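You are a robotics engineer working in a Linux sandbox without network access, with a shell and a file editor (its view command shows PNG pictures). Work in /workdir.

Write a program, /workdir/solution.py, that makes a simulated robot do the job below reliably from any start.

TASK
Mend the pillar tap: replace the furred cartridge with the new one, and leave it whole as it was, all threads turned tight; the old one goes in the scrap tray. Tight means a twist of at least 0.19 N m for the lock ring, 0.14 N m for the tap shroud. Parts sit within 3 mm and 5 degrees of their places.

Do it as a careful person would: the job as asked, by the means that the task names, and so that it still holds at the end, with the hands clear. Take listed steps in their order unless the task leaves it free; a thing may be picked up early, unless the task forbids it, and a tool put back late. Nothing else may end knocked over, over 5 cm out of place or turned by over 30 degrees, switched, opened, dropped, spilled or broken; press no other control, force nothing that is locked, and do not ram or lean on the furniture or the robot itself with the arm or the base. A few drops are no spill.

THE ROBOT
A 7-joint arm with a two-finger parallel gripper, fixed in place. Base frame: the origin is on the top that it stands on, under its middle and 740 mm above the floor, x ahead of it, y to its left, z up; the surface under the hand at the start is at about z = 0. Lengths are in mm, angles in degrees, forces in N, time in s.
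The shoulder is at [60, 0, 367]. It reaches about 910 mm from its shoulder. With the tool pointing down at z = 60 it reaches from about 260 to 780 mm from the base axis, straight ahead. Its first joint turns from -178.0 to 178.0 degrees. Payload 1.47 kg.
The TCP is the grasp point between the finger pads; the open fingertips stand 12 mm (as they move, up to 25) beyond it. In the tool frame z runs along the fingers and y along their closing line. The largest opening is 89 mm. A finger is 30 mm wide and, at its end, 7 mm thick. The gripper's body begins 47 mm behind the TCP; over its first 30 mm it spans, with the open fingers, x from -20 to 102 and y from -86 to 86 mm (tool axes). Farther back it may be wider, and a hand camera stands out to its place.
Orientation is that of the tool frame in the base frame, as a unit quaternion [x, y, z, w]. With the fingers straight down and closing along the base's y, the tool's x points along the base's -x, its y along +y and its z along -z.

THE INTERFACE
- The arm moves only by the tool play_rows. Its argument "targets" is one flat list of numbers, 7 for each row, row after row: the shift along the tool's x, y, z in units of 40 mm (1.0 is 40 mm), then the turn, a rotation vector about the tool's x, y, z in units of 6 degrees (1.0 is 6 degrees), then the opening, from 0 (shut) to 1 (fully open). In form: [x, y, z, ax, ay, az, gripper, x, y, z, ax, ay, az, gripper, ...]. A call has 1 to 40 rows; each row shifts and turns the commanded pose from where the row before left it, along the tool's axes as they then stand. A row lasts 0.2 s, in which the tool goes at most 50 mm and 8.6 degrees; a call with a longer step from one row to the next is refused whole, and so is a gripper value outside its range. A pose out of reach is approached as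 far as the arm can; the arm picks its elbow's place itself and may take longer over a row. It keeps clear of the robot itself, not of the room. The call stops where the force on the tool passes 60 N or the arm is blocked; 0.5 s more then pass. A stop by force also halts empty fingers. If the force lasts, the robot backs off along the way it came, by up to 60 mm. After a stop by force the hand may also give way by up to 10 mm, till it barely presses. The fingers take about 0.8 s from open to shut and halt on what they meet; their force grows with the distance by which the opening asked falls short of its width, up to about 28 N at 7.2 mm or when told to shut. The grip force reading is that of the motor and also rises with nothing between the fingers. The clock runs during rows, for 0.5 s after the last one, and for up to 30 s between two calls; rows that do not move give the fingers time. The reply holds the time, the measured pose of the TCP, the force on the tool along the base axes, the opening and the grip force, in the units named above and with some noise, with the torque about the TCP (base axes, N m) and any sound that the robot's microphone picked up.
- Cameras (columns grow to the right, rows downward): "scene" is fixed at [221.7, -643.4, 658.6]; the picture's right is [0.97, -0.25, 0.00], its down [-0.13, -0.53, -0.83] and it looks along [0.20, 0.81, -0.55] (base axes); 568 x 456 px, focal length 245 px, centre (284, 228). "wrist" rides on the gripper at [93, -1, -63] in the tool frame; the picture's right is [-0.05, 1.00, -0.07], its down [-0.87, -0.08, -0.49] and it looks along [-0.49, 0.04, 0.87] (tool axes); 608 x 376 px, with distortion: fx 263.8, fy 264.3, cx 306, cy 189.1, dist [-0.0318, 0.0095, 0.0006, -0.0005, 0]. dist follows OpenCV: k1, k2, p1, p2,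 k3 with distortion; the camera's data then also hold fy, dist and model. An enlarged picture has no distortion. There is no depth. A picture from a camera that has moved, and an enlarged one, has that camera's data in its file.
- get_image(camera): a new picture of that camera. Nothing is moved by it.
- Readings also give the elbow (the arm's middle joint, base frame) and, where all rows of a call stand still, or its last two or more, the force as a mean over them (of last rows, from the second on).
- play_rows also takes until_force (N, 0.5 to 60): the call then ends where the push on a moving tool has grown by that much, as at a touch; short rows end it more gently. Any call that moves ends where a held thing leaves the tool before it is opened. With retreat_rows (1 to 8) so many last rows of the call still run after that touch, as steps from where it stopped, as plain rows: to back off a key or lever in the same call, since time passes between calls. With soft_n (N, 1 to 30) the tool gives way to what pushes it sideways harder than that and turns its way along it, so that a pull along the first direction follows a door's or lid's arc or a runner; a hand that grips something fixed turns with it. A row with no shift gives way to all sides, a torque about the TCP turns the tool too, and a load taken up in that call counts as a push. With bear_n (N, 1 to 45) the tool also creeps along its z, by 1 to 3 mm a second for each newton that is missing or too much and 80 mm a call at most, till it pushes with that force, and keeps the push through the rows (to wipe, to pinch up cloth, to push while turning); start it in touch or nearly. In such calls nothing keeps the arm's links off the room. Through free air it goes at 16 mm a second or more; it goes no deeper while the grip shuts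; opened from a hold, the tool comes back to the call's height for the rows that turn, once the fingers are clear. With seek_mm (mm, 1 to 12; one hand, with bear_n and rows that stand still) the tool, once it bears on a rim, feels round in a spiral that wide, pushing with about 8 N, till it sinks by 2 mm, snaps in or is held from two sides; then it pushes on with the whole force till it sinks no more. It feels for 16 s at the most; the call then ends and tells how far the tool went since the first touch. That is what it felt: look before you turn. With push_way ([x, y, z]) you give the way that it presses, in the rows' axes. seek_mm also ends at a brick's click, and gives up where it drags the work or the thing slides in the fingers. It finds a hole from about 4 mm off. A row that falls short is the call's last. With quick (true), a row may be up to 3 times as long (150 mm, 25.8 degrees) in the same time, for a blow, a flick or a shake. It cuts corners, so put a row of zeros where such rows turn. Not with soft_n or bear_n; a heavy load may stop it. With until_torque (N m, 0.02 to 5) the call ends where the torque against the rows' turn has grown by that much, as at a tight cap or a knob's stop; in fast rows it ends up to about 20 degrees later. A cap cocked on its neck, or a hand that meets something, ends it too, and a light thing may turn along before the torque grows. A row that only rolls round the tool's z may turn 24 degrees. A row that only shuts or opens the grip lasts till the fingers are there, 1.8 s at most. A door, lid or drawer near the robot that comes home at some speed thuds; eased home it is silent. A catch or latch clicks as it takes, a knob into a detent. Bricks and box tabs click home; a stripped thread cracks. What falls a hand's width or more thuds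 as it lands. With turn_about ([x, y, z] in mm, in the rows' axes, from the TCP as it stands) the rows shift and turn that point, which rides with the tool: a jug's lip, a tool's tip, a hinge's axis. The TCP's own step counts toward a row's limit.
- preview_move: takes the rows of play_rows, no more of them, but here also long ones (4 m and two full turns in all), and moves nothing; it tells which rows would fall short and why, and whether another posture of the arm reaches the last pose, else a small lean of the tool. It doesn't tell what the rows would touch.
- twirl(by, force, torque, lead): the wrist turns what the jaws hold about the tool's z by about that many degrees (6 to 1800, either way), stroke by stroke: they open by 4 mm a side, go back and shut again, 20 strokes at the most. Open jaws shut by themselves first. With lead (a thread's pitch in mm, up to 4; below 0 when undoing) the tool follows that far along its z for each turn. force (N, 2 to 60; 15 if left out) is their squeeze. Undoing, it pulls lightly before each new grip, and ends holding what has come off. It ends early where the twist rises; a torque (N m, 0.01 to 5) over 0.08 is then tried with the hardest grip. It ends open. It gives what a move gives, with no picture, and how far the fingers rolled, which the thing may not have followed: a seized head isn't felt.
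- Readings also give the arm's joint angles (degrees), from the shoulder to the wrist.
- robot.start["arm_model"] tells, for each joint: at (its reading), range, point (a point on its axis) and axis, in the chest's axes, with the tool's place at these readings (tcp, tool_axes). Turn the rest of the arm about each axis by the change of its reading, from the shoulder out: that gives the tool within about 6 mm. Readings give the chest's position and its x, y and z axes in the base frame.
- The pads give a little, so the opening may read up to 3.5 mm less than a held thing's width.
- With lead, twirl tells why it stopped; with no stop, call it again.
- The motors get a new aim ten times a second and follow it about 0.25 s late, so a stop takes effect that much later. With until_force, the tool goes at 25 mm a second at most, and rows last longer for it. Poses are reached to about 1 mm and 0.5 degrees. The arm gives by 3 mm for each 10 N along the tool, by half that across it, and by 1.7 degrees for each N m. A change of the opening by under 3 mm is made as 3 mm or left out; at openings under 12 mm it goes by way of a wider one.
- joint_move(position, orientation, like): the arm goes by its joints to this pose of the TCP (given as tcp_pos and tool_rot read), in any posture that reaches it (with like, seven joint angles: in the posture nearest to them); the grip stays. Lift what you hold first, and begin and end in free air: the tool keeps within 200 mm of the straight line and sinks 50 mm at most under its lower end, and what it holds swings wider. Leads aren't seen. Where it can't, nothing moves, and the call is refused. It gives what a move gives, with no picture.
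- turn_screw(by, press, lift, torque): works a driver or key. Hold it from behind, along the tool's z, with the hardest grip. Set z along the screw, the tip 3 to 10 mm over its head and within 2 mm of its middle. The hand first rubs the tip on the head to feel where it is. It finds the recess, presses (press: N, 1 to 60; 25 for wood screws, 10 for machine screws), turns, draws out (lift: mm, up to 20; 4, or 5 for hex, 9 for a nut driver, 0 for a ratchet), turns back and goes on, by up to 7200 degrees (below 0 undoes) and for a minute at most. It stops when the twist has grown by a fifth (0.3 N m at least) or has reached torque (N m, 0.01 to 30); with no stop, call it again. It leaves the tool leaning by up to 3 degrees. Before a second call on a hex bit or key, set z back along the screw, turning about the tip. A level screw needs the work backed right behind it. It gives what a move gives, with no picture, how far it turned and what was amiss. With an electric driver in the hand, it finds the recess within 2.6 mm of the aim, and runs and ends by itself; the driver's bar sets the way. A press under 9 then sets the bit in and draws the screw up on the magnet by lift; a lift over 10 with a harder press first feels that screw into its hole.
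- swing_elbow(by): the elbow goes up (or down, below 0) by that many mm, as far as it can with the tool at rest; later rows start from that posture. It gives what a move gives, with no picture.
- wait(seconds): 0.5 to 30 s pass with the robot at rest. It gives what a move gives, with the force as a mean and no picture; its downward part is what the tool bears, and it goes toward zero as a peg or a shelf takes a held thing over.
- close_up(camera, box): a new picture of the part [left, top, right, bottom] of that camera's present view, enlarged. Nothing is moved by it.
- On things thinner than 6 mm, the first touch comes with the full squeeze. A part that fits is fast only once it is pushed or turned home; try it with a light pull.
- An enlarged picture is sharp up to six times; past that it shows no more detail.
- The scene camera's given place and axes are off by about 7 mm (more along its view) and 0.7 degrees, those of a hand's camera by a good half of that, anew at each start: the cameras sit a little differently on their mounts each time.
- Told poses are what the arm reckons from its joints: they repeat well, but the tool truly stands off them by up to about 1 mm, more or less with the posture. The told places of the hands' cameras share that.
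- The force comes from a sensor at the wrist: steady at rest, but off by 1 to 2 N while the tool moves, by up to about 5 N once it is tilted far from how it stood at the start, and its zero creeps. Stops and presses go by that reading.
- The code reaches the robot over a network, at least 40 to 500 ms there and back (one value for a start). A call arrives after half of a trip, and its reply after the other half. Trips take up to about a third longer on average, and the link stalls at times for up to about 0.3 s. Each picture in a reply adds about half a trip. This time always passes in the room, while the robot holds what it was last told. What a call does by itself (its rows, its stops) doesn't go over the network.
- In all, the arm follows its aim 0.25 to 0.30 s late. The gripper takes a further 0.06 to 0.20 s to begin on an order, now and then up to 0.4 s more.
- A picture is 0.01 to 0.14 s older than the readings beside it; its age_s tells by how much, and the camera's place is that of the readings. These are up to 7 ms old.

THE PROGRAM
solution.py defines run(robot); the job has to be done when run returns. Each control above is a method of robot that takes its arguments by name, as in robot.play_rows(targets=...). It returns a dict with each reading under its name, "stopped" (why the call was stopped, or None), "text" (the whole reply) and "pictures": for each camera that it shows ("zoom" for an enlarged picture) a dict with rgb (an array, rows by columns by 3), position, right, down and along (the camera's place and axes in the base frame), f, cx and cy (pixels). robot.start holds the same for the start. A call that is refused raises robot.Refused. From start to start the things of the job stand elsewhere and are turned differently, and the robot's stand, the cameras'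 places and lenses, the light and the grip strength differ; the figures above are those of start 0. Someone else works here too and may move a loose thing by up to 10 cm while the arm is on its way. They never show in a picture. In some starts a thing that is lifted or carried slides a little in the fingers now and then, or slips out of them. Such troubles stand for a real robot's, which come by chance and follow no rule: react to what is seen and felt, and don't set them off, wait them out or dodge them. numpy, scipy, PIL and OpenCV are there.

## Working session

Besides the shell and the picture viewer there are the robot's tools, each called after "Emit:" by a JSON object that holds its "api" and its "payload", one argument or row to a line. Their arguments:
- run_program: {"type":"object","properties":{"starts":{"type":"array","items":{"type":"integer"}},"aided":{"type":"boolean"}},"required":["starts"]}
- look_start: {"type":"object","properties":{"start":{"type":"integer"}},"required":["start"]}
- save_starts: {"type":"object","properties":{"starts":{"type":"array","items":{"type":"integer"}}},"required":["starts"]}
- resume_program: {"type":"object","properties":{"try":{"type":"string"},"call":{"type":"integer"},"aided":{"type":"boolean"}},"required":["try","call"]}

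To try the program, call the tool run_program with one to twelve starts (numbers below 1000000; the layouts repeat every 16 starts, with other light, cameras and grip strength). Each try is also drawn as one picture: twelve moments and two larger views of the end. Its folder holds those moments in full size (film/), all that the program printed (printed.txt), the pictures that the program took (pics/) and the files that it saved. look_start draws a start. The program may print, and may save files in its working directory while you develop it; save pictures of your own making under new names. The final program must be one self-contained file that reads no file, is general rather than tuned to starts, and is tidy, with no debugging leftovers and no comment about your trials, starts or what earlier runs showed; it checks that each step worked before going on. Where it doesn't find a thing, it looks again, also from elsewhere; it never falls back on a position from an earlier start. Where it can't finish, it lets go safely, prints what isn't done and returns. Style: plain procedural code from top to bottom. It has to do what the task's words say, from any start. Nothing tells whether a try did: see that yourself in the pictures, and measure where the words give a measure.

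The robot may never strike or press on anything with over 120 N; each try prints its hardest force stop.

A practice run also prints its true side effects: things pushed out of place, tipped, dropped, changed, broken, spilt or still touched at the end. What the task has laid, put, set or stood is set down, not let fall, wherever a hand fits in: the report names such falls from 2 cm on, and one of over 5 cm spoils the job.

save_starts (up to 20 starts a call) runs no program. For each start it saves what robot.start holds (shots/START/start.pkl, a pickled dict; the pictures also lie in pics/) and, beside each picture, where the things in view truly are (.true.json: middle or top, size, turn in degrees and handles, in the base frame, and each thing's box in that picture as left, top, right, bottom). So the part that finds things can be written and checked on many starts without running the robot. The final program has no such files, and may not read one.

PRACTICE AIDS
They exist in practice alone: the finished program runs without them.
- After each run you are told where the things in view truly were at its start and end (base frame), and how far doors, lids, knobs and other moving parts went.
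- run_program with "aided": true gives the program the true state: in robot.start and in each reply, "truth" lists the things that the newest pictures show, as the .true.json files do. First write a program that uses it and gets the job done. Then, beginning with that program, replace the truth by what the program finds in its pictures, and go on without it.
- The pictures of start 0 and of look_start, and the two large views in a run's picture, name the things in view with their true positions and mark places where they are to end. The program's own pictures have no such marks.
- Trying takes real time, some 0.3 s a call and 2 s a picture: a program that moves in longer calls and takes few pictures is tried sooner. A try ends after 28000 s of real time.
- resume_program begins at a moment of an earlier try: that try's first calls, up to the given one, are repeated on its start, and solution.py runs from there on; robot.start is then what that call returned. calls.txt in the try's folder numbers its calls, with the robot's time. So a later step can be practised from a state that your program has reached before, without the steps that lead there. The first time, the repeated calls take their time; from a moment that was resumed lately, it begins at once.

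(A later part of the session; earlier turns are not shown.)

```bash
cd /workdir && cmp solution.py dev/final052.py && echo same && ls runs/052_start138 && cat runs/052_start138/printed.txt && wc -l solution.py
```

```text
same
calls.txt
film
film.png
pics
printed.txt
solution.py
Trying again, as the head does not go down into its place
Trying again, as something is under the head
Trying again, as the head slipped
Trying again, as the hand cannot get at the head
Trying again, as the hand cannot get at the head
Trying again, as the hand cannot get at the head
Trying again, as the hand cannot get at the head
Trying again, as the hand cannot get at the head
Trying again, as something is in the hand's way
Stopped, as something is in the hand's way. Not done: snap on the head.
1430 solution.py
```

View /workdir/runs/052_start138/film.png

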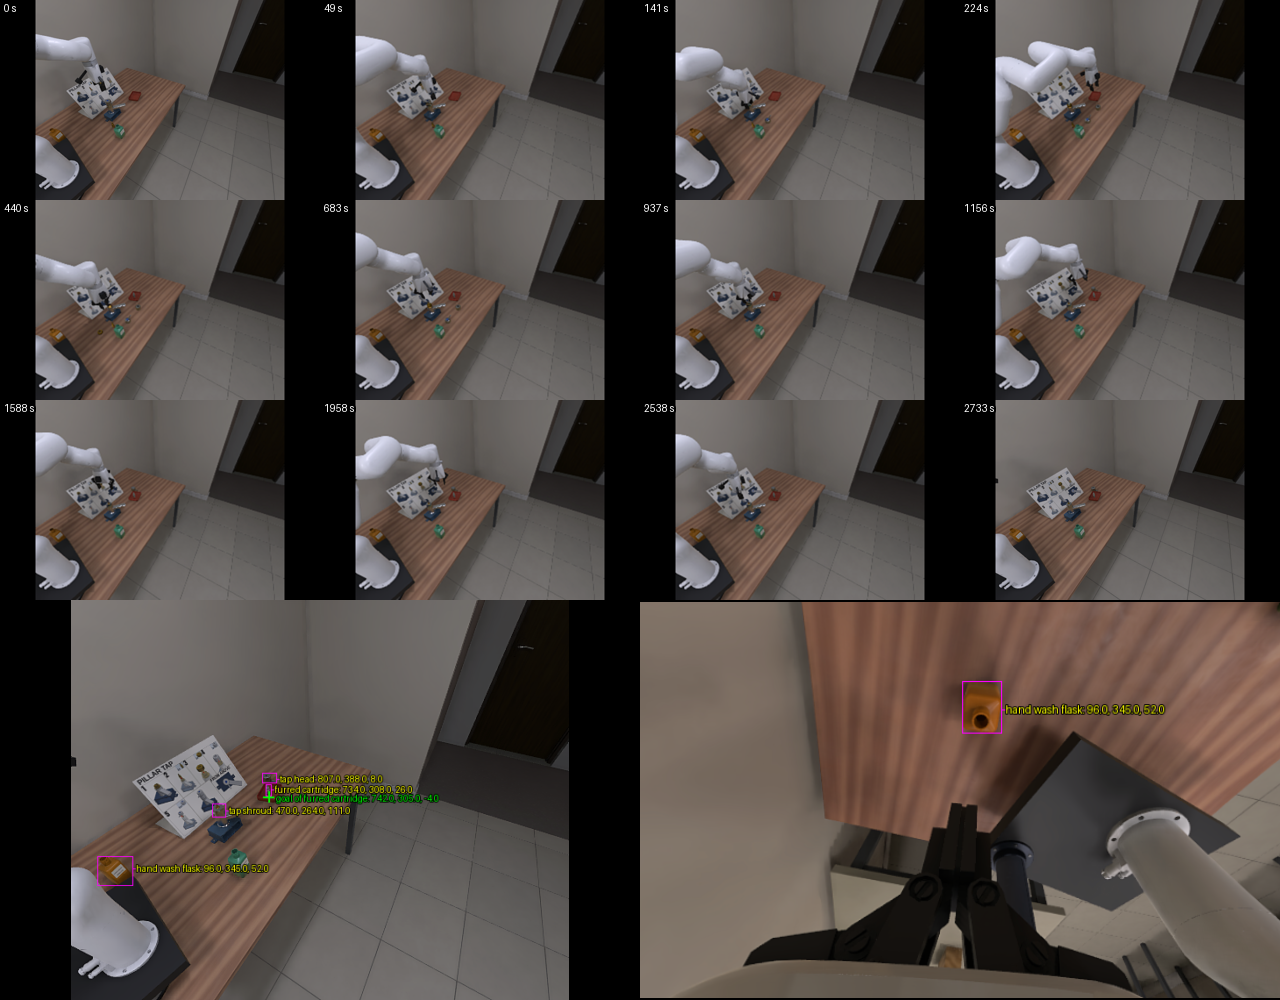

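```bash
cd /workdir; wc -l runs/052_start138/calls.txt; head -c 600 runs/052_start138/calls.txt; echo ...; tail -30 runs/052_start138/calls.txt | cut -c1-260; ls runs/052_start138/pics | wc -l; ls runs/052_start138/pics | tail -12; ls src dev
```

```text
1475 runs/052_start138/calls.txt
1 1.3 s play_rows
2 2.9 s joint_move
3 5.4 s play_rows
4 5.7 s close_up
5 8.8 s play_rows
6 9.1 s close_up
7 11.0 s play_rows
8 12.0 s play_rows
9 12.3 s get_image
10 12.7 s close_up
11 15.7 s play_rows
12 16.6 s play_rows
13 16.9 s get_image
14 17.4 s close_up
15 20.3 s play_rows
16 21.3 s play_rows
17 21.6 s get_image
18 22.0 s close_up
19 25.0 s play_rows
20 26.0 s play_rows
21 26.2 s get_image
22 26.7 s close_up
23 29.8 s play_rows
24 30.8 s play_rows
25 31.1 s get_image
26 31.5 s close_up
27 33.8 s play_rows
28 34.8 s play_rows
29 35.1 s close_up
30 38.5 s play_rows
31 39.5 s play_rows
32...
1446 2667.6 s play_rows
1447 2667.9 s close_up
1448 2670.4 s play_rows
1449 2671.4 s play_rows
1450 2671.7 s close_up
1451 2678.8 s play_rows
1452 2680.3 s swing_elbow
1453 2681.3 s play_rows
1454 2681.6 s close_up
1455 2686.9 s play_rows
1456 2687.8 s play_rows
1457 2688.1 s close_up
1458 2692.3 s play_rows
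1459 2693.3 s play_rows
1460 2693.6 s close_up
1461 2697.7 s play_rows
1462 2699.1 s swing_elbow
1463 2700.1 s play_rows
1464 2700.3 s close_up
1465 2705.4 s play_rows
1466 2706.9 s swing_elbow
1467 2713.3 s play_rows
1468 2714.6 s swing_elbow
1469 2723.1 s play_rows
1470 2724.3 s play_rows
1471 2726.1 s play_rows
1472 2727.1 s play_rows
1473 2728.9 s play_rows
1474 2730.3 s play_rows
1475 2732.4 s play_rows
634
975_zoom.json
975_zoom.png
980_zoom.json
980_zoom.png
984_zoom.json
984_zoom.png
989_zoom.json
989_zoom.png
993_zoom.json
993_zoom.png
998_zoom.json
998_zoom.png
dev:
base.py
build.sh
d1.py
d2.py
drop.py
e1.py
e10.py
e11.py
e12.py
e13.py
e14.py
e15.py
e16.py
e2.py
e20.py
e21.py
e22.py
e23.py
e24.py
e3.py
e4.py
e5.py
e6.py
e7.py
e8.py
e9.py
ed.py
ev.sh
final045.py
final052.py
held.py
ik.py
lg.sh
log.py
marg.py
mont.py
res.py
save.py
see.py
shape.py
slides.py
slips.py
sol.py
sol_old.py
t.py
t10.py
t2.py
t3.py
t4.py
t5.py
t6.py
t7.py
t8.py
t9.py
tab.py
tidy.py
util.py

src:
10_head.py
20_geom.py
30_arm.py
40_pics.py
50_find.py
60_map.py
65_room.py
70_parts.py
80_work.py
85_mishap.py
90_run.py
```

```bash
cd /workdir && sed -n 1,520p solution.py
```

```text
"""Mend the pillar tap: take it apart, change the cartridge and put it together again.

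Lengths are in mm and angles in degrees, in the base frame. The hand's "yaw" is the compass
direction in which its camera looks; its "lean" tips the fingers toward that direction.
"""
from itertools import product
from types import SimpleNamespace

import cv2
import numpy as np
from scipy import ndimage
from scipy.optimize import least_squares
from scipy.spatial import cKDTree
from scipy.spatial.transform import Rotation

UP = np.array([0.0, 0.0, 1.0])
FULL_OPENING = 88.8
ARM_LENGTH, WRIST_OFFSET, HAND_LENGTH = 638.0, 76.0, 247.0
LEFTMOST_BEARING = 106  # beyond it the arm meets the mast on the robot's stand
TAP_HEIGHT = 179.6
PITCH = 1.5
FIRM_TWIST = 0.34
GUARD = 8.0
WORKING_ROLL = 90
LEANS = (0, -8, 8, -16, 16, -24, 24, -32, -40)
STATIONS, BETWEEN_STATIONS = (144, 72, 0, -72, -144), (108, 36, -36, -108)
FORWARD, BACKWARD = 30, -60
SURE_LIKENESS, FAIR_LIKENESS, LEAST_LIKENESS = 0.52, 0.40, 0.35

# The parts' shapes in a tap of TAP_HEIGHT. Heights count from a part's foot.
#   seat: how high the foot sits in the tap; draw: how far it has to rise to be free; tight: its thread's twist in N m
#   body: cylinders (radius, from, to); rims: circular edges (radius, height)
#   holds when standing, lying and upturned, best first: (width, height of the pinch, its offset on the pads)
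SHAPES = {
    "head": dict(seat=145.4, draw=22, tight=0, body=[(23.5, 1.8, 30), (22.3, 30, 33.2)],
                 rims=[(4.15, 1.9), (21.95, 0), (23.5, 1.5), (22.42, 33.2), (8, 34)],
                 holds=[(47.2, 10, 0)], lying=[(47.2, 12, 4)], upturned=[(47.2, 12, 0)]),
    "shroud": dict(seat=111.5, draw=12, tight=0.14, body=[(23, 0, 29), (21.7, 29, 32.7)],
                   rims=[(23, 0), (19.5, 0), (21.75, 31.8), (8.85, 32.7)],
                   holds=[(46.1, 10, 0)], lying=[(46.1, 18, 0)], upturned=[(46.1, 16, 0)]),
    "lock ring": dict(seat=121.0, draw=12, tight=0.19, body=[(18.35, 0, 15.25)],
                      rims=[(18.35, 0), (15, 0), (18.35, 15.25), (8.5, 15.25)],
                      holds=[(36.8, 7.5, 0)], lying=[(36.8, 13, -6)], upturned=[(36.8, 3, 2)]),
    "cartridge": dict(seat=101.0, draw=34, tight=0, body=[(9.2, 0, 9.65), (10.2, 9.65, 31.3), (7.5, 31.3, 46), (3.4, 46, 63.45)],
                      rims=[(9.2, 0), (10.2, 9.65), (10.2, 31.3), (7.5, 31.3), (7.5, 46), (3.4, 46), (3.4, 63.45)],
                      holds=[(16, 39.5, 0), (7.6, 56, 0), (7.6, 56, 7), (7.6, 56, -7)],
                      lying=[(21, 26, 9), (20, -6, 0), (7.6, 66, 0)], upturned=[]),
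}


class Mishap(RuntimeError):
    """A step went wrong in a way that another attempt may mend."""


class Obstructed(Mishap):
    """The hand, or what it holds, met something that was not expected there."""


# ---------------------------------------------------------------- geometry

def wrap(angle):
    return (angle + 180.0) % 360.0 - 180.0


def heading(angle):
    return np.array([np.cos(np.radians(angle)), np.sin(np.radians(angle)), 0.0])


def compass(vector):
    return float(np.degrees(np.arctan2(vector[1], vector[0])))


def unit(vector):
    return vector / np.linalg.norm(vector, axis=-1, keepdims=True)


def at_height(point, z):
    return np.array([point[0], point[1], z], float)


def turned(vector):
    """The rotation matrix of a rotation vector in degrees."""
    return Rotation.from_rotvec(np.asarray(vector, float), degrees=True).as_matrix()


def turn_between(first, second):
    """The rotation vector, in the first frame's axes, that leads to the second frame."""
    return Rotation.from_matrix(first.T @ second).as_rotvec(degrees=True)


def hand_axes(yaw, lean=0.0):
    return turned(UP * yaw) @ np.diag([-1.0, 1.0, -1.0]) @ turned([0, -lean, 0])


def yaw_of(axes):
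    return compass(axes[:, 1]) - 90.0


def tip_length(opening):
    """How far the fingertips stand beyond the TCP at an opening."""
    return float(np.interp(opening, [0, 8, 21, 36, 46, 58, 71, 89], [24.6, 25.4, 25.8, 25.0, 24.0, 22.0, 18.9, 12.5]))


def project(view, points):
    """The pixels at which points show in a picture; far outside it for points behind the camera."""
    seen = (np.asarray(points, float) - view.position) @ view.axes
    depth = np.maximum(seen[..., 2:], 1e-3)
    return np.clip(seen[..., :2] / depth * view.f + view.centre, -9999, 9999)


def rays(view, pixels):
    flat = (np.asarray(pixels, float) - view.centre) / view.f
    return np.concatenate([flat, np.ones(flat.shape[:-1] + (1,))], -1) @ view.axes.T


def on_level(view, pixels, z):
    """Where the rays through pixels meet the level plane at height z."""
    ray = rays(view, pixels)
    return view.position + ray * (z - view.position[2]) / np.minimum(ray[..., 2:], -1e-3)


def within(view, pixels, margin=2):
    rows, columns = view.rgb.shape[:2]
    return ((pixels[..., 0] >= margin) & (pixels[..., 0] <= columns - 1 - margin)
            & (pixels[..., 1] >= margin) & (pixels[..., 1] <= rows - 1 - margin))


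def sample(image, pixels):
    """An image's values at any array of pixels, interpolated."""
    flat = pixels.reshape(-1, 2).astype(np.float32)
    padded = np.pad(flat, ((0, -len(flat) % 256), (0, 0))).reshape(-1, 256, 2)
    values = cv2.remap(image, padded, None, cv2.INTER_LINEAR, borderMode=cv2.BORDER_REPLICATE)
    return values.reshape((-1,) + image.shape[2:])[:len(flat)].reshape(pixels.shape[:-1] + image.shape[2:])


# ---------------------------------------------------------------- the arm

def require(condition, trouble, kind=Mishap):
    if not condition:
        raise kind(trouble)


def take_in(job, reply):
    """Keep the readings of a reply."""
    job.reply = reply
    job.position = np.array(reply["tcp_pos"], float)
    job.axes = Rotation.from_quat(reply["tool_rot"]).as_matrix()
    job.force = np.array(reply.get("mean force", reply["wrist_force"]), float)
    job.twist = reply["wrist_torque"][2]
    job.width = reply["width"]
    job.heard += str(reply.get("heard", ""))


def bearing(job, point):
    return compass(np.asarray(point)[:2] - job.shoulder[:2])


def wrist_turn(job, point, yaw):
    """How far the wrist is rolled from the middle of its range, for a yaw at a place."""
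    return wrap(yaw - bearing(job, point) - 180.0)


def yaw_for(job, point, roll):
    return wrap(bearing(job, point) + 180.0 + roll)


def present_roll(job):
    return wrist_turn(job, job.position, yaw_of(job.axes))


def near_side(job):
    return 1 if present_roll(job) > 0 else -1


def wrist_of(point, axes):
    return point - axes[:, 2] * HAND_LENGTH


def stretch(job, point, axes):
    """How far the arm has to stretch for a pose of the hand."""
    wrist = (wrist_of(point, axes) - job.shoulder) @ axes
    return np.hypot(np.linalg.norm(wrist[:2]) - WRIST_OFFSET, wrist[2])


def play(job, steps, **options):
    """Play steps (a shift in mm and a turn in degrees, in tool axes). True if a stop ended them early."""
    for first in range(0, len(steps), 40):
        targets = []
        for step in steps[first:first + 40]:
            targets += [float(v) / 40 for v in step[:3]] + [float(v) / 6 for v in step[3:]]
            targets.append(float(np.clip(job.opening / FULL_OPENING, 0, 1)))
        take_in(job, job.robot.play_rows(targets=targets, **options))
        stop = job.reply["stopped"] or ""
        if job.held is not None:
            require("left the tool" not in stop and job.width > job.held.width - 3.5, f"the {job.held.name} slipped")
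        require("out of reach" not in job.reply["text"] and "robot's body" not in stop, "a pose is out of the arm's reach")
        if stop:
            if "limit" in stop or not (options or "left the tool" in stop):
                raise RuntimeError("the arm was " + stop)
            return True
    return False


def rest(rows=3):
    return [np.zeros(6)] * rows


def path_between(job, start, end, count):
    """Points from one place to another, on a path that bends round the robot."""
    angles = bearing(job, start) + np.linspace(0, wrap(bearing(job, end) - bearing(job, start)), count)
    radii = np.linspace(*(np.linalg.norm((point - job.shoulder)[:2]) for point in (start, end)), count)
    return np.array([at_height(job.shoulder + heading(angle) * radius, z)
                     for angle, radius, z in zip(angles, radii, np.linspace(start[2], end[2], count))])


def poses_to(job, end, end_axes, stride=35.0):
    """The points and the axes that lead to a pose, all in reach and with the wrist rolling the way that its range allows."""
    start, start_axes = job.position, job.axes
    swing = wrist_turn(job, end, yaw_of(end_axes)) - present_roll(job) + wrap(bearing(job, end) - bearing(job, start))
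    tilt = turn_between(turned(UP * swing) @ start_axes, end_axes)
    length = np.linalg.norm(np.diff(path_between(job, start, end, 11), axis=0), axis=1).max() * 10
    count = int(np.ceil(max(1, length / stride, (abs(swing) + np.linalg.norm(tilt)) / 8.0)))
    frames = [turned(UP * swing * k / count) @ start_axes @ turned(tilt * k / count) for k in range(count + 1)]
    points = path_between(job, start, end, count + 1)
    longest = max(ARM_LENGTH, stretch(job, start, start_axes), stretch(job, end, end_axes))
    return [point - heading(bearing(job, point)) * max(0, stretch(job, point, frame) - longest)
            for point, frame in zip(points, frames)], frames


def steps_to(job, end, end_axes, stride=35.0):
    points, frames = poses_to(job, end, end_axes, stride)
    return [np.r_[a.T @ vector, turn_between(a, b)] for vector, a, b in zip(np.diff(points, axis=0), frames, frames[1:])]


def move(job, point, axes, stride=35.0):
    play(job, steps_to(job, point, axes, stride))


def shift(job, vector, stride=35.0, still=0, **options):
    """Shift the commanded pose by a vector in base axes, then stand still for some rows."""
    vector = np.asarray(vector, float)
    count = int(np.ceil(max(1, np.linalg.norm(vector) / stride)))
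    return play(job, [np.r_[job.axes.T @ vector / count, 0, 0, 0]] * count + rest(still), **options)


def arrive(job, point, axes, **options):
    """Reach a pose exactly. The arm leaves out very small steps, so each correction ends with a step down."""
    for high, low in ((9.0, 6.0), (3.0, 0.0)):
        steps = steps_to(job, point + UP * high, axes) + [np.r_[axes.T @ UP * (low - high), 0, 0, 0]]
        require(not play(job, steps, **options), "something is in the hand's way", Obstructed)


def rise(job, z, stride=35.0):
    if job.position[2] < z - 1:
        shift(job, UP * (z - job.position[2]), stride)


def set_jaws(job, opening):
    job.opening = opening
    play(job, rest(3))


def take_posture(job, point, yaw):
    """Go to a high pose, with the elbow up and the forearm unrolled if the arm finds a way to that posture."""
    like = [bearing(job, point), 0, 0, 110, 0, 70, -wrist_turn(job, point, yaw)]
    try:
        take_in(job, job.robot.joint_move(position=[float(v) for v in point], like=[float(v) for v in like],
                                          orientation=Rotation.from_matrix(hand_axes(yaw)).as_quat().tolist()))
    except job.robot.Refused:
        move(job, point, hand_axes(yaw))
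    require(not job.reply["stopped"], "the arm was stopped while changing its posture")


def untwist_arm(job):
    rise(job, job.cruise + 150, 25)
    take_posture(job, in_reach(job, job.position, 300, 600), yaw_for(job, job.position, WORKING_ROLL * near_side(job)))


def lift_elbow(job):
    """Swing the elbow back up if it has sunk to one side, as it does while the wrist rolls, unless that would twist the arm further."""
    swivel, _, twist = job.reply["joint angles"][:3]
    if abs(twist) > 20 and abs(swivel - bearing(job, wrist_of(job.position, job.axes))) < 75:
        take_in(job, job.robot.swing_elbow(by=300))


def touch_down(job, depth, force=3.0):
    """Sink until something is met. The TCP's height there."""
    require(shift(job, -UP * depth, 1.5, until_force=force), "nothing was met on the way down")
    return job.position[2]


# ---------------------------------------------------------------- pictures

def camera_axes(picture):
    return Rotation.from_matrix(np.column_stack([picture["right"], picture["down"], picture["along"]])).as_matrix()


def mount(view, error):
    """Set a view's true place from its told one and the camera's error on its bracket."""
    view.position = view.told_position + view.told_axes @ error[:3]
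    view.axes = view.told_axes @ turned(error[3:])
    return view


def as_view(picture, error):
    """A picture without distortion, with its camera's data and its tint (log red and log blue over green)."""
    rgb = np.ascontiguousarray(picture["rgb"])
    f, centre = float(picture["f"]), np.array([picture["cx"], picture["cy"]], float) - 0.5
    if picture.get("dist") is not None:
        lens = np.array([[f, 0, centre[0]], [0, picture.get("fy", f), centre[1]], [0, 0, 1]])
        ideal = np.array([[f, 0, centre[0]], [0, f, centre[1]], [0, 0, 1]])
        rgb = cv2.undistort(rgb, lens, np.array(picture["dist"], float), None, ideal)
    light = np.log(cv2.GaussianBlur(rgb.astype(np.float32), (0, 0), 1.0) + 6)
    tint = light[..., ::2] - light[..., 1:2]
    view = SimpleNamespace(rgb=rgb, f=f, centre=centre, light=light, tint=tint, shade=np.dstack([light[..., 1], 2 * tint]),
                           told_position=np.array(picture["position"], float), told_axes=camera_axes(picture))
    return mount(view, error)


def look(job):
    return as_view(job.robot.get_image(camera="wrist")["pictures"]["wrist"], job.camera_error)


def look_closely(job, point, radius):
    """An enlarged wrist picture of a ball round a point."""
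    whole = SimpleNamespace(told_position=job.position + job.axes @ job.camera.place,
                            told_axes=job.axes @ job.camera.axes, f=job.camera.f, centre=job.camera.centre)
    mount(whole, job.camera_error)
    half = max(30.0, radius * whole.f / max(50.0, (point - whole.position) @ whole.axes[:, 2]))
    middle = np.clip(project(whole, point), 20, job.camera.size - 20)
    box = np.r_[np.maximum(middle - half, 0), np.minimum(middle + half, job.camera.size)]
    reply = job.robot.close_up(camera="wrist", box=[int(v) for v in box])
    return as_view(reply["pictures"]["zoom"], job.camera_error)


def blobs(mask, least):
    """The outlines of a mask's patches of at least so many pixels, largest first."""
    outlines, _ = cv2.findContours(mask.astype(np.uint8), cv2.RETR_EXTERNAL, cv2.CHAIN_APPROX_NONE)
    outlines = [line[:, 0].astype(np.float32) for line in outlines if cv2.contourArea(line) >= least]
    return sorted(outlines, key=cv2.contourArea, reverse=True)


def blue_dots(view, z):
    """Round blue patches that would be of the size of the head's dot at height z: (middle, rim pixels), best first."""
    blue = view.tint[..., 1] - view.tint[..., 0]
    bright = np.exp(view.light[..., 2]) - np.exp(view.light[..., 0])
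    found = []
    for level in (15, 22, 32, 45, 62, 85, 115):
        for line in blobs((bright > level) & (blue > 0.1), 20):
            flat = on_level(view, line, z)[:, :2].astype(np.float32)
            middle, sides, _ = cv2.fitEllipse(flat)
            radii = np.linalg.norm(flat - middle, axis=1)
            if 10 < min(sides) and max(sides) < 23 and radii.std() < 0.11 * radii.mean() and within(view, line).all():
                pixel = line.mean(0)
                inner, outer = (sample(bright, pixel + (line - pixel) * k) for k in (0.5, 1.6))
                contrast = np.median(inner) - np.percentile(outer, 80)
                if contrast > 15:
                    halfway = (np.median(inner) + np.median(outer)) / 2
                    found.append((contrast - 0.3 * abs(level - halfway), at_height(middle, z), line))
    found.sort(key=lambda dot: -dot[0])
    dots = []
    for _, middle, line in found:
        if all(np.linalg.norm(middle - other) > 12 for other, _ in dots):
            dots.append((middle, line))
    return dots


def blue_bases(view):
    """Blue patches on the wooden top that are of the size of the tap's base, likeliest first."""
    blue = view.tint[..., 1] - view.tint[..., 0]
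    found = []
    for line in blobs(blue > 0.1, 60):
        hull = cv2.convexHull(line)[:, 0]
        flat = on_level(view, hull, 15.0)[:, :2].astype(np.float32)
        around = np.median(sample(blue, hull.mean(0) + (hull - hull.mean(0)) * 1.4))
        middle, sides, _ = cv2.minAreaRect(flat)
        if 55 < min(sides) and max(sides) < 220 and around < -0.4:
            found.append((around, at_height(middle, 175.0)))
    return [middle for _, middle in sorted(found, key=lambda base: base[0])]


def edge_strength(view, points, across, gap):
    """How plainly a picture changes across edges at given points, from 0 to 1."""
    inner, outer = project(view, points - across * gap), project(view, points + across * gap)
    change = np.linalg.norm(sample(view.shade, inner) - sample(view.shade, outer), axis=-1) * within(view, inner)
    return change / (change + 0.3)


def bar_direction(views, origin, start, end, half_width, flat=False):
    """The compass direction of a rod or flat bar that stands out from an upright axis. Its ends are (radius, height)."""
    def strength(angles, gap):
        ways = np.array([heading(angle) for angle in angles])[:, None]
        radii, heights = np.linspace(start, end, 14).T[..., None]
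        line = origin + ways * radii + UP * heights
        total = 0
        for view in views:
            across = unit(np.cross(line[:, -1:] - line[:, :1], UP if flat else line - view.position))
            left, right = (edge_strength(view, line + across * side, across, gap).mean(1) for side in (half_width, -half_width))
            total = total + np.sqrt(left * right)
        return total

    rough = np.arange(-180.0, 180.0, 1.0)
    fine = rough[strength(rough, 1.0).argmax()] + np.arange(-2, 2, 0.2)
    return fine[strength(fine, 0.6).argmax()]


def lever_direction(job, views, top, axis=UP):
    """The compass direction of the lever of a head whose top is at a given point."""
    start, end = job.scale * np.array([[28, -9.5], [55, -7.7]]) * [1, axis[2]]
    return bar_direction(views, top, start, end, 3.85 * job.scale)


# ---------------------------------------------------------------- finding the tap

def in_reach(job, point, nearest, farthest):
    """The point, moved along its bearing into a range of distances from the shoulder."""
    way = at_height(point - job.shoulder, 0)
    return at_height(job.shoulder + unit(way) * np.clip(np.linalg.norm(way), nearest, farthest), point[2])


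def crossing(views, pixels):
    """The point nearest to the rays through one pixel of each view, and by how much they miss it."""
    ways = [unit(rays(view, pixel)) for view, pixel in zip(views, pixels)]
    across = [np.eye(3) - np.outer(way, way) for way in ways]
    point = np.linalg.solve(sum(across), sum(a @ view.position for a, view in zip(across, views)))
    return point, max(np.linalg.norm(a @ (point - view.position)) for a, view in zip(across, views))


def confirm_dot(job, guess):
    """Look for a blue dot from several sides. Its place, if it stands as high as the top of a tap."""
    spot = in_reach(job, at_height(guess, 340), 270, 660)
    side = near_side(job)
    earlier = []
    for roll in (60, 144, 10):
        move(job, spot, hand_axes(yaw_for(job, spot, roll * side)))
        view = look_closely(job, guess, 90)
        sightings = [(view, line.mean(0)) for _, line in blue_dots(view, guess[2])[:3]]
        for sighting in sightings:
            for other in earlier:
                point, miss = crossing(*zip(sighting, other))
                if miss < 9 and 135 < point[2] < 235:
                    return point
        earlier += sightings
    return None


def find_dot(job):
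    """The rough place of the blue dot on the tap's head. The hand looks round from close to the robot, clear of walls."""
    views = [as_view(job.robot.start["pictures"][camera], job.camera_error) for camera in ("wrist", "scene")]
    side = near_side(job)
    lookout = in_reach(job, at_height(job.position, 430), 310, 310)
    rise(job, 430)
    take_posture(job, lookout, yaw_for(job, lookout, 120 * side))
    for roll, lean in ((120, 10), (155, 15), (70, 0), (0, 0), (-70, 0), (-120, 10), (-155, 15), (-140, 25),
                       (-100, 20), (100, 20), (140, 25), (None, None)):
        guesses = [middle for middle, _ in blue_dots(views[0], 175.0)[:1]]
        for guess in guesses + [middle for view in views for middle in blue_bases(view)[:1]]:
            if 200 < np.linalg.norm((guess - job.shoulder)[:2]) < 760:
                dot = confirm_dot(job, guess)
                if dot is not None:
                    return dot
        require(roll is not None, "the tap was not found")
        move(job, lookout, hand_axes(yaw_for(job, lookout, roll * side), lean))
        views = [look(job)]


def fit_camera(job, sightings, dot, felt_height=None):
    """Find the camera's error on its bracket, and the dot's place, from sightings (view, pixel) of the dot."""
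    def misfit(values):
        gaps = [values[:3] / 4.0, values[3:6] / 0.4]
        for view, pixel in sightings:
            way = unit(rays(mount(view, values[:6]), pixel))
            gaps.append(np.cross(values[6:] - view.position, way) / 0.2)
        if felt_height is not None:
            gaps.append([(values[8] - felt_height) / 0.1])
        return np.concatenate(gaps)

    values = least_squares(misfit, np.r_[job.camera_error, dot], loss="soft_l1", f_scale=2.0).x
    job.camera_error = values[:6]
    for view, _ in sightings:
        mount(view, job.camera_error)
    return values[6:]


def sight_dot(job, sightings, dot):
    """Add a sighting of the dot from where the hand is. Gives the dot's place as it is now known."""
    view = look_closely(job, dot, 66)
    near = [middle for middle, _ in blue_dots(view, dot[2]) if np.linalg.norm(middle - dot) < 25]
    if near:
        sightings.append((view, project(view, near[0])))
    return fit_camera(job, sightings, dot) if len(sightings) >= 3 else dot


def go_round(job, top, rolls=STATIONS):
    """Carry the camera round the tap, high up, yielding a wide picture at each station."""
    for roll in near_side(job) * np.array(rolls):
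        spot = in_reach(job, top - heading(yaw_for(job, top, roll)) * 125 + UP * 215, 270, 635)
        roll = np.clip(roll + wrap(bearing(job, top) - bearing(job, spot)), -160, 160)
        move(job, spot, hand_axes(yaw_for(job, spot, roll)))
        play(job, rest(1))
        yield look(job)


def study_tap(job):
    """Find the tap's axis, height, size, lever and spout, and set the camera right on the way."""
    dot = job.survey_middle = find_dot(job)
    wide, sightings = [], []
    for view in go_round(job, dot):
        wide.append(view)
        dot = sight_dot(job, sightings, dot)
    side = near_side(job)
    for roll, ahead, aside, up in ((135, 0, 0, 45), (45, 35, 25, 60), (-45, 0, 0, 35), (-135, 35, -25, 60), (-90, 0, 0, 45)):
        yaw = yaw_for(job, dot, roll * side)
        move(job, dot + heading(yaw) * ahead + heading(yaw + 90) * aside + UP * up, hand_axes(yaw))
        play(job, rest(1))
        dot = sight_dot(job, sightings, dot)
    require(len(sightings) >= 6, "the tap's head was not seen well enough")
    set_jaws(job, 0)
    job.top = fit_camera(job, sightings, dot, touch_down(job, 40) - tip_length(0))
    rise(job, job.top[2] + 45)
```

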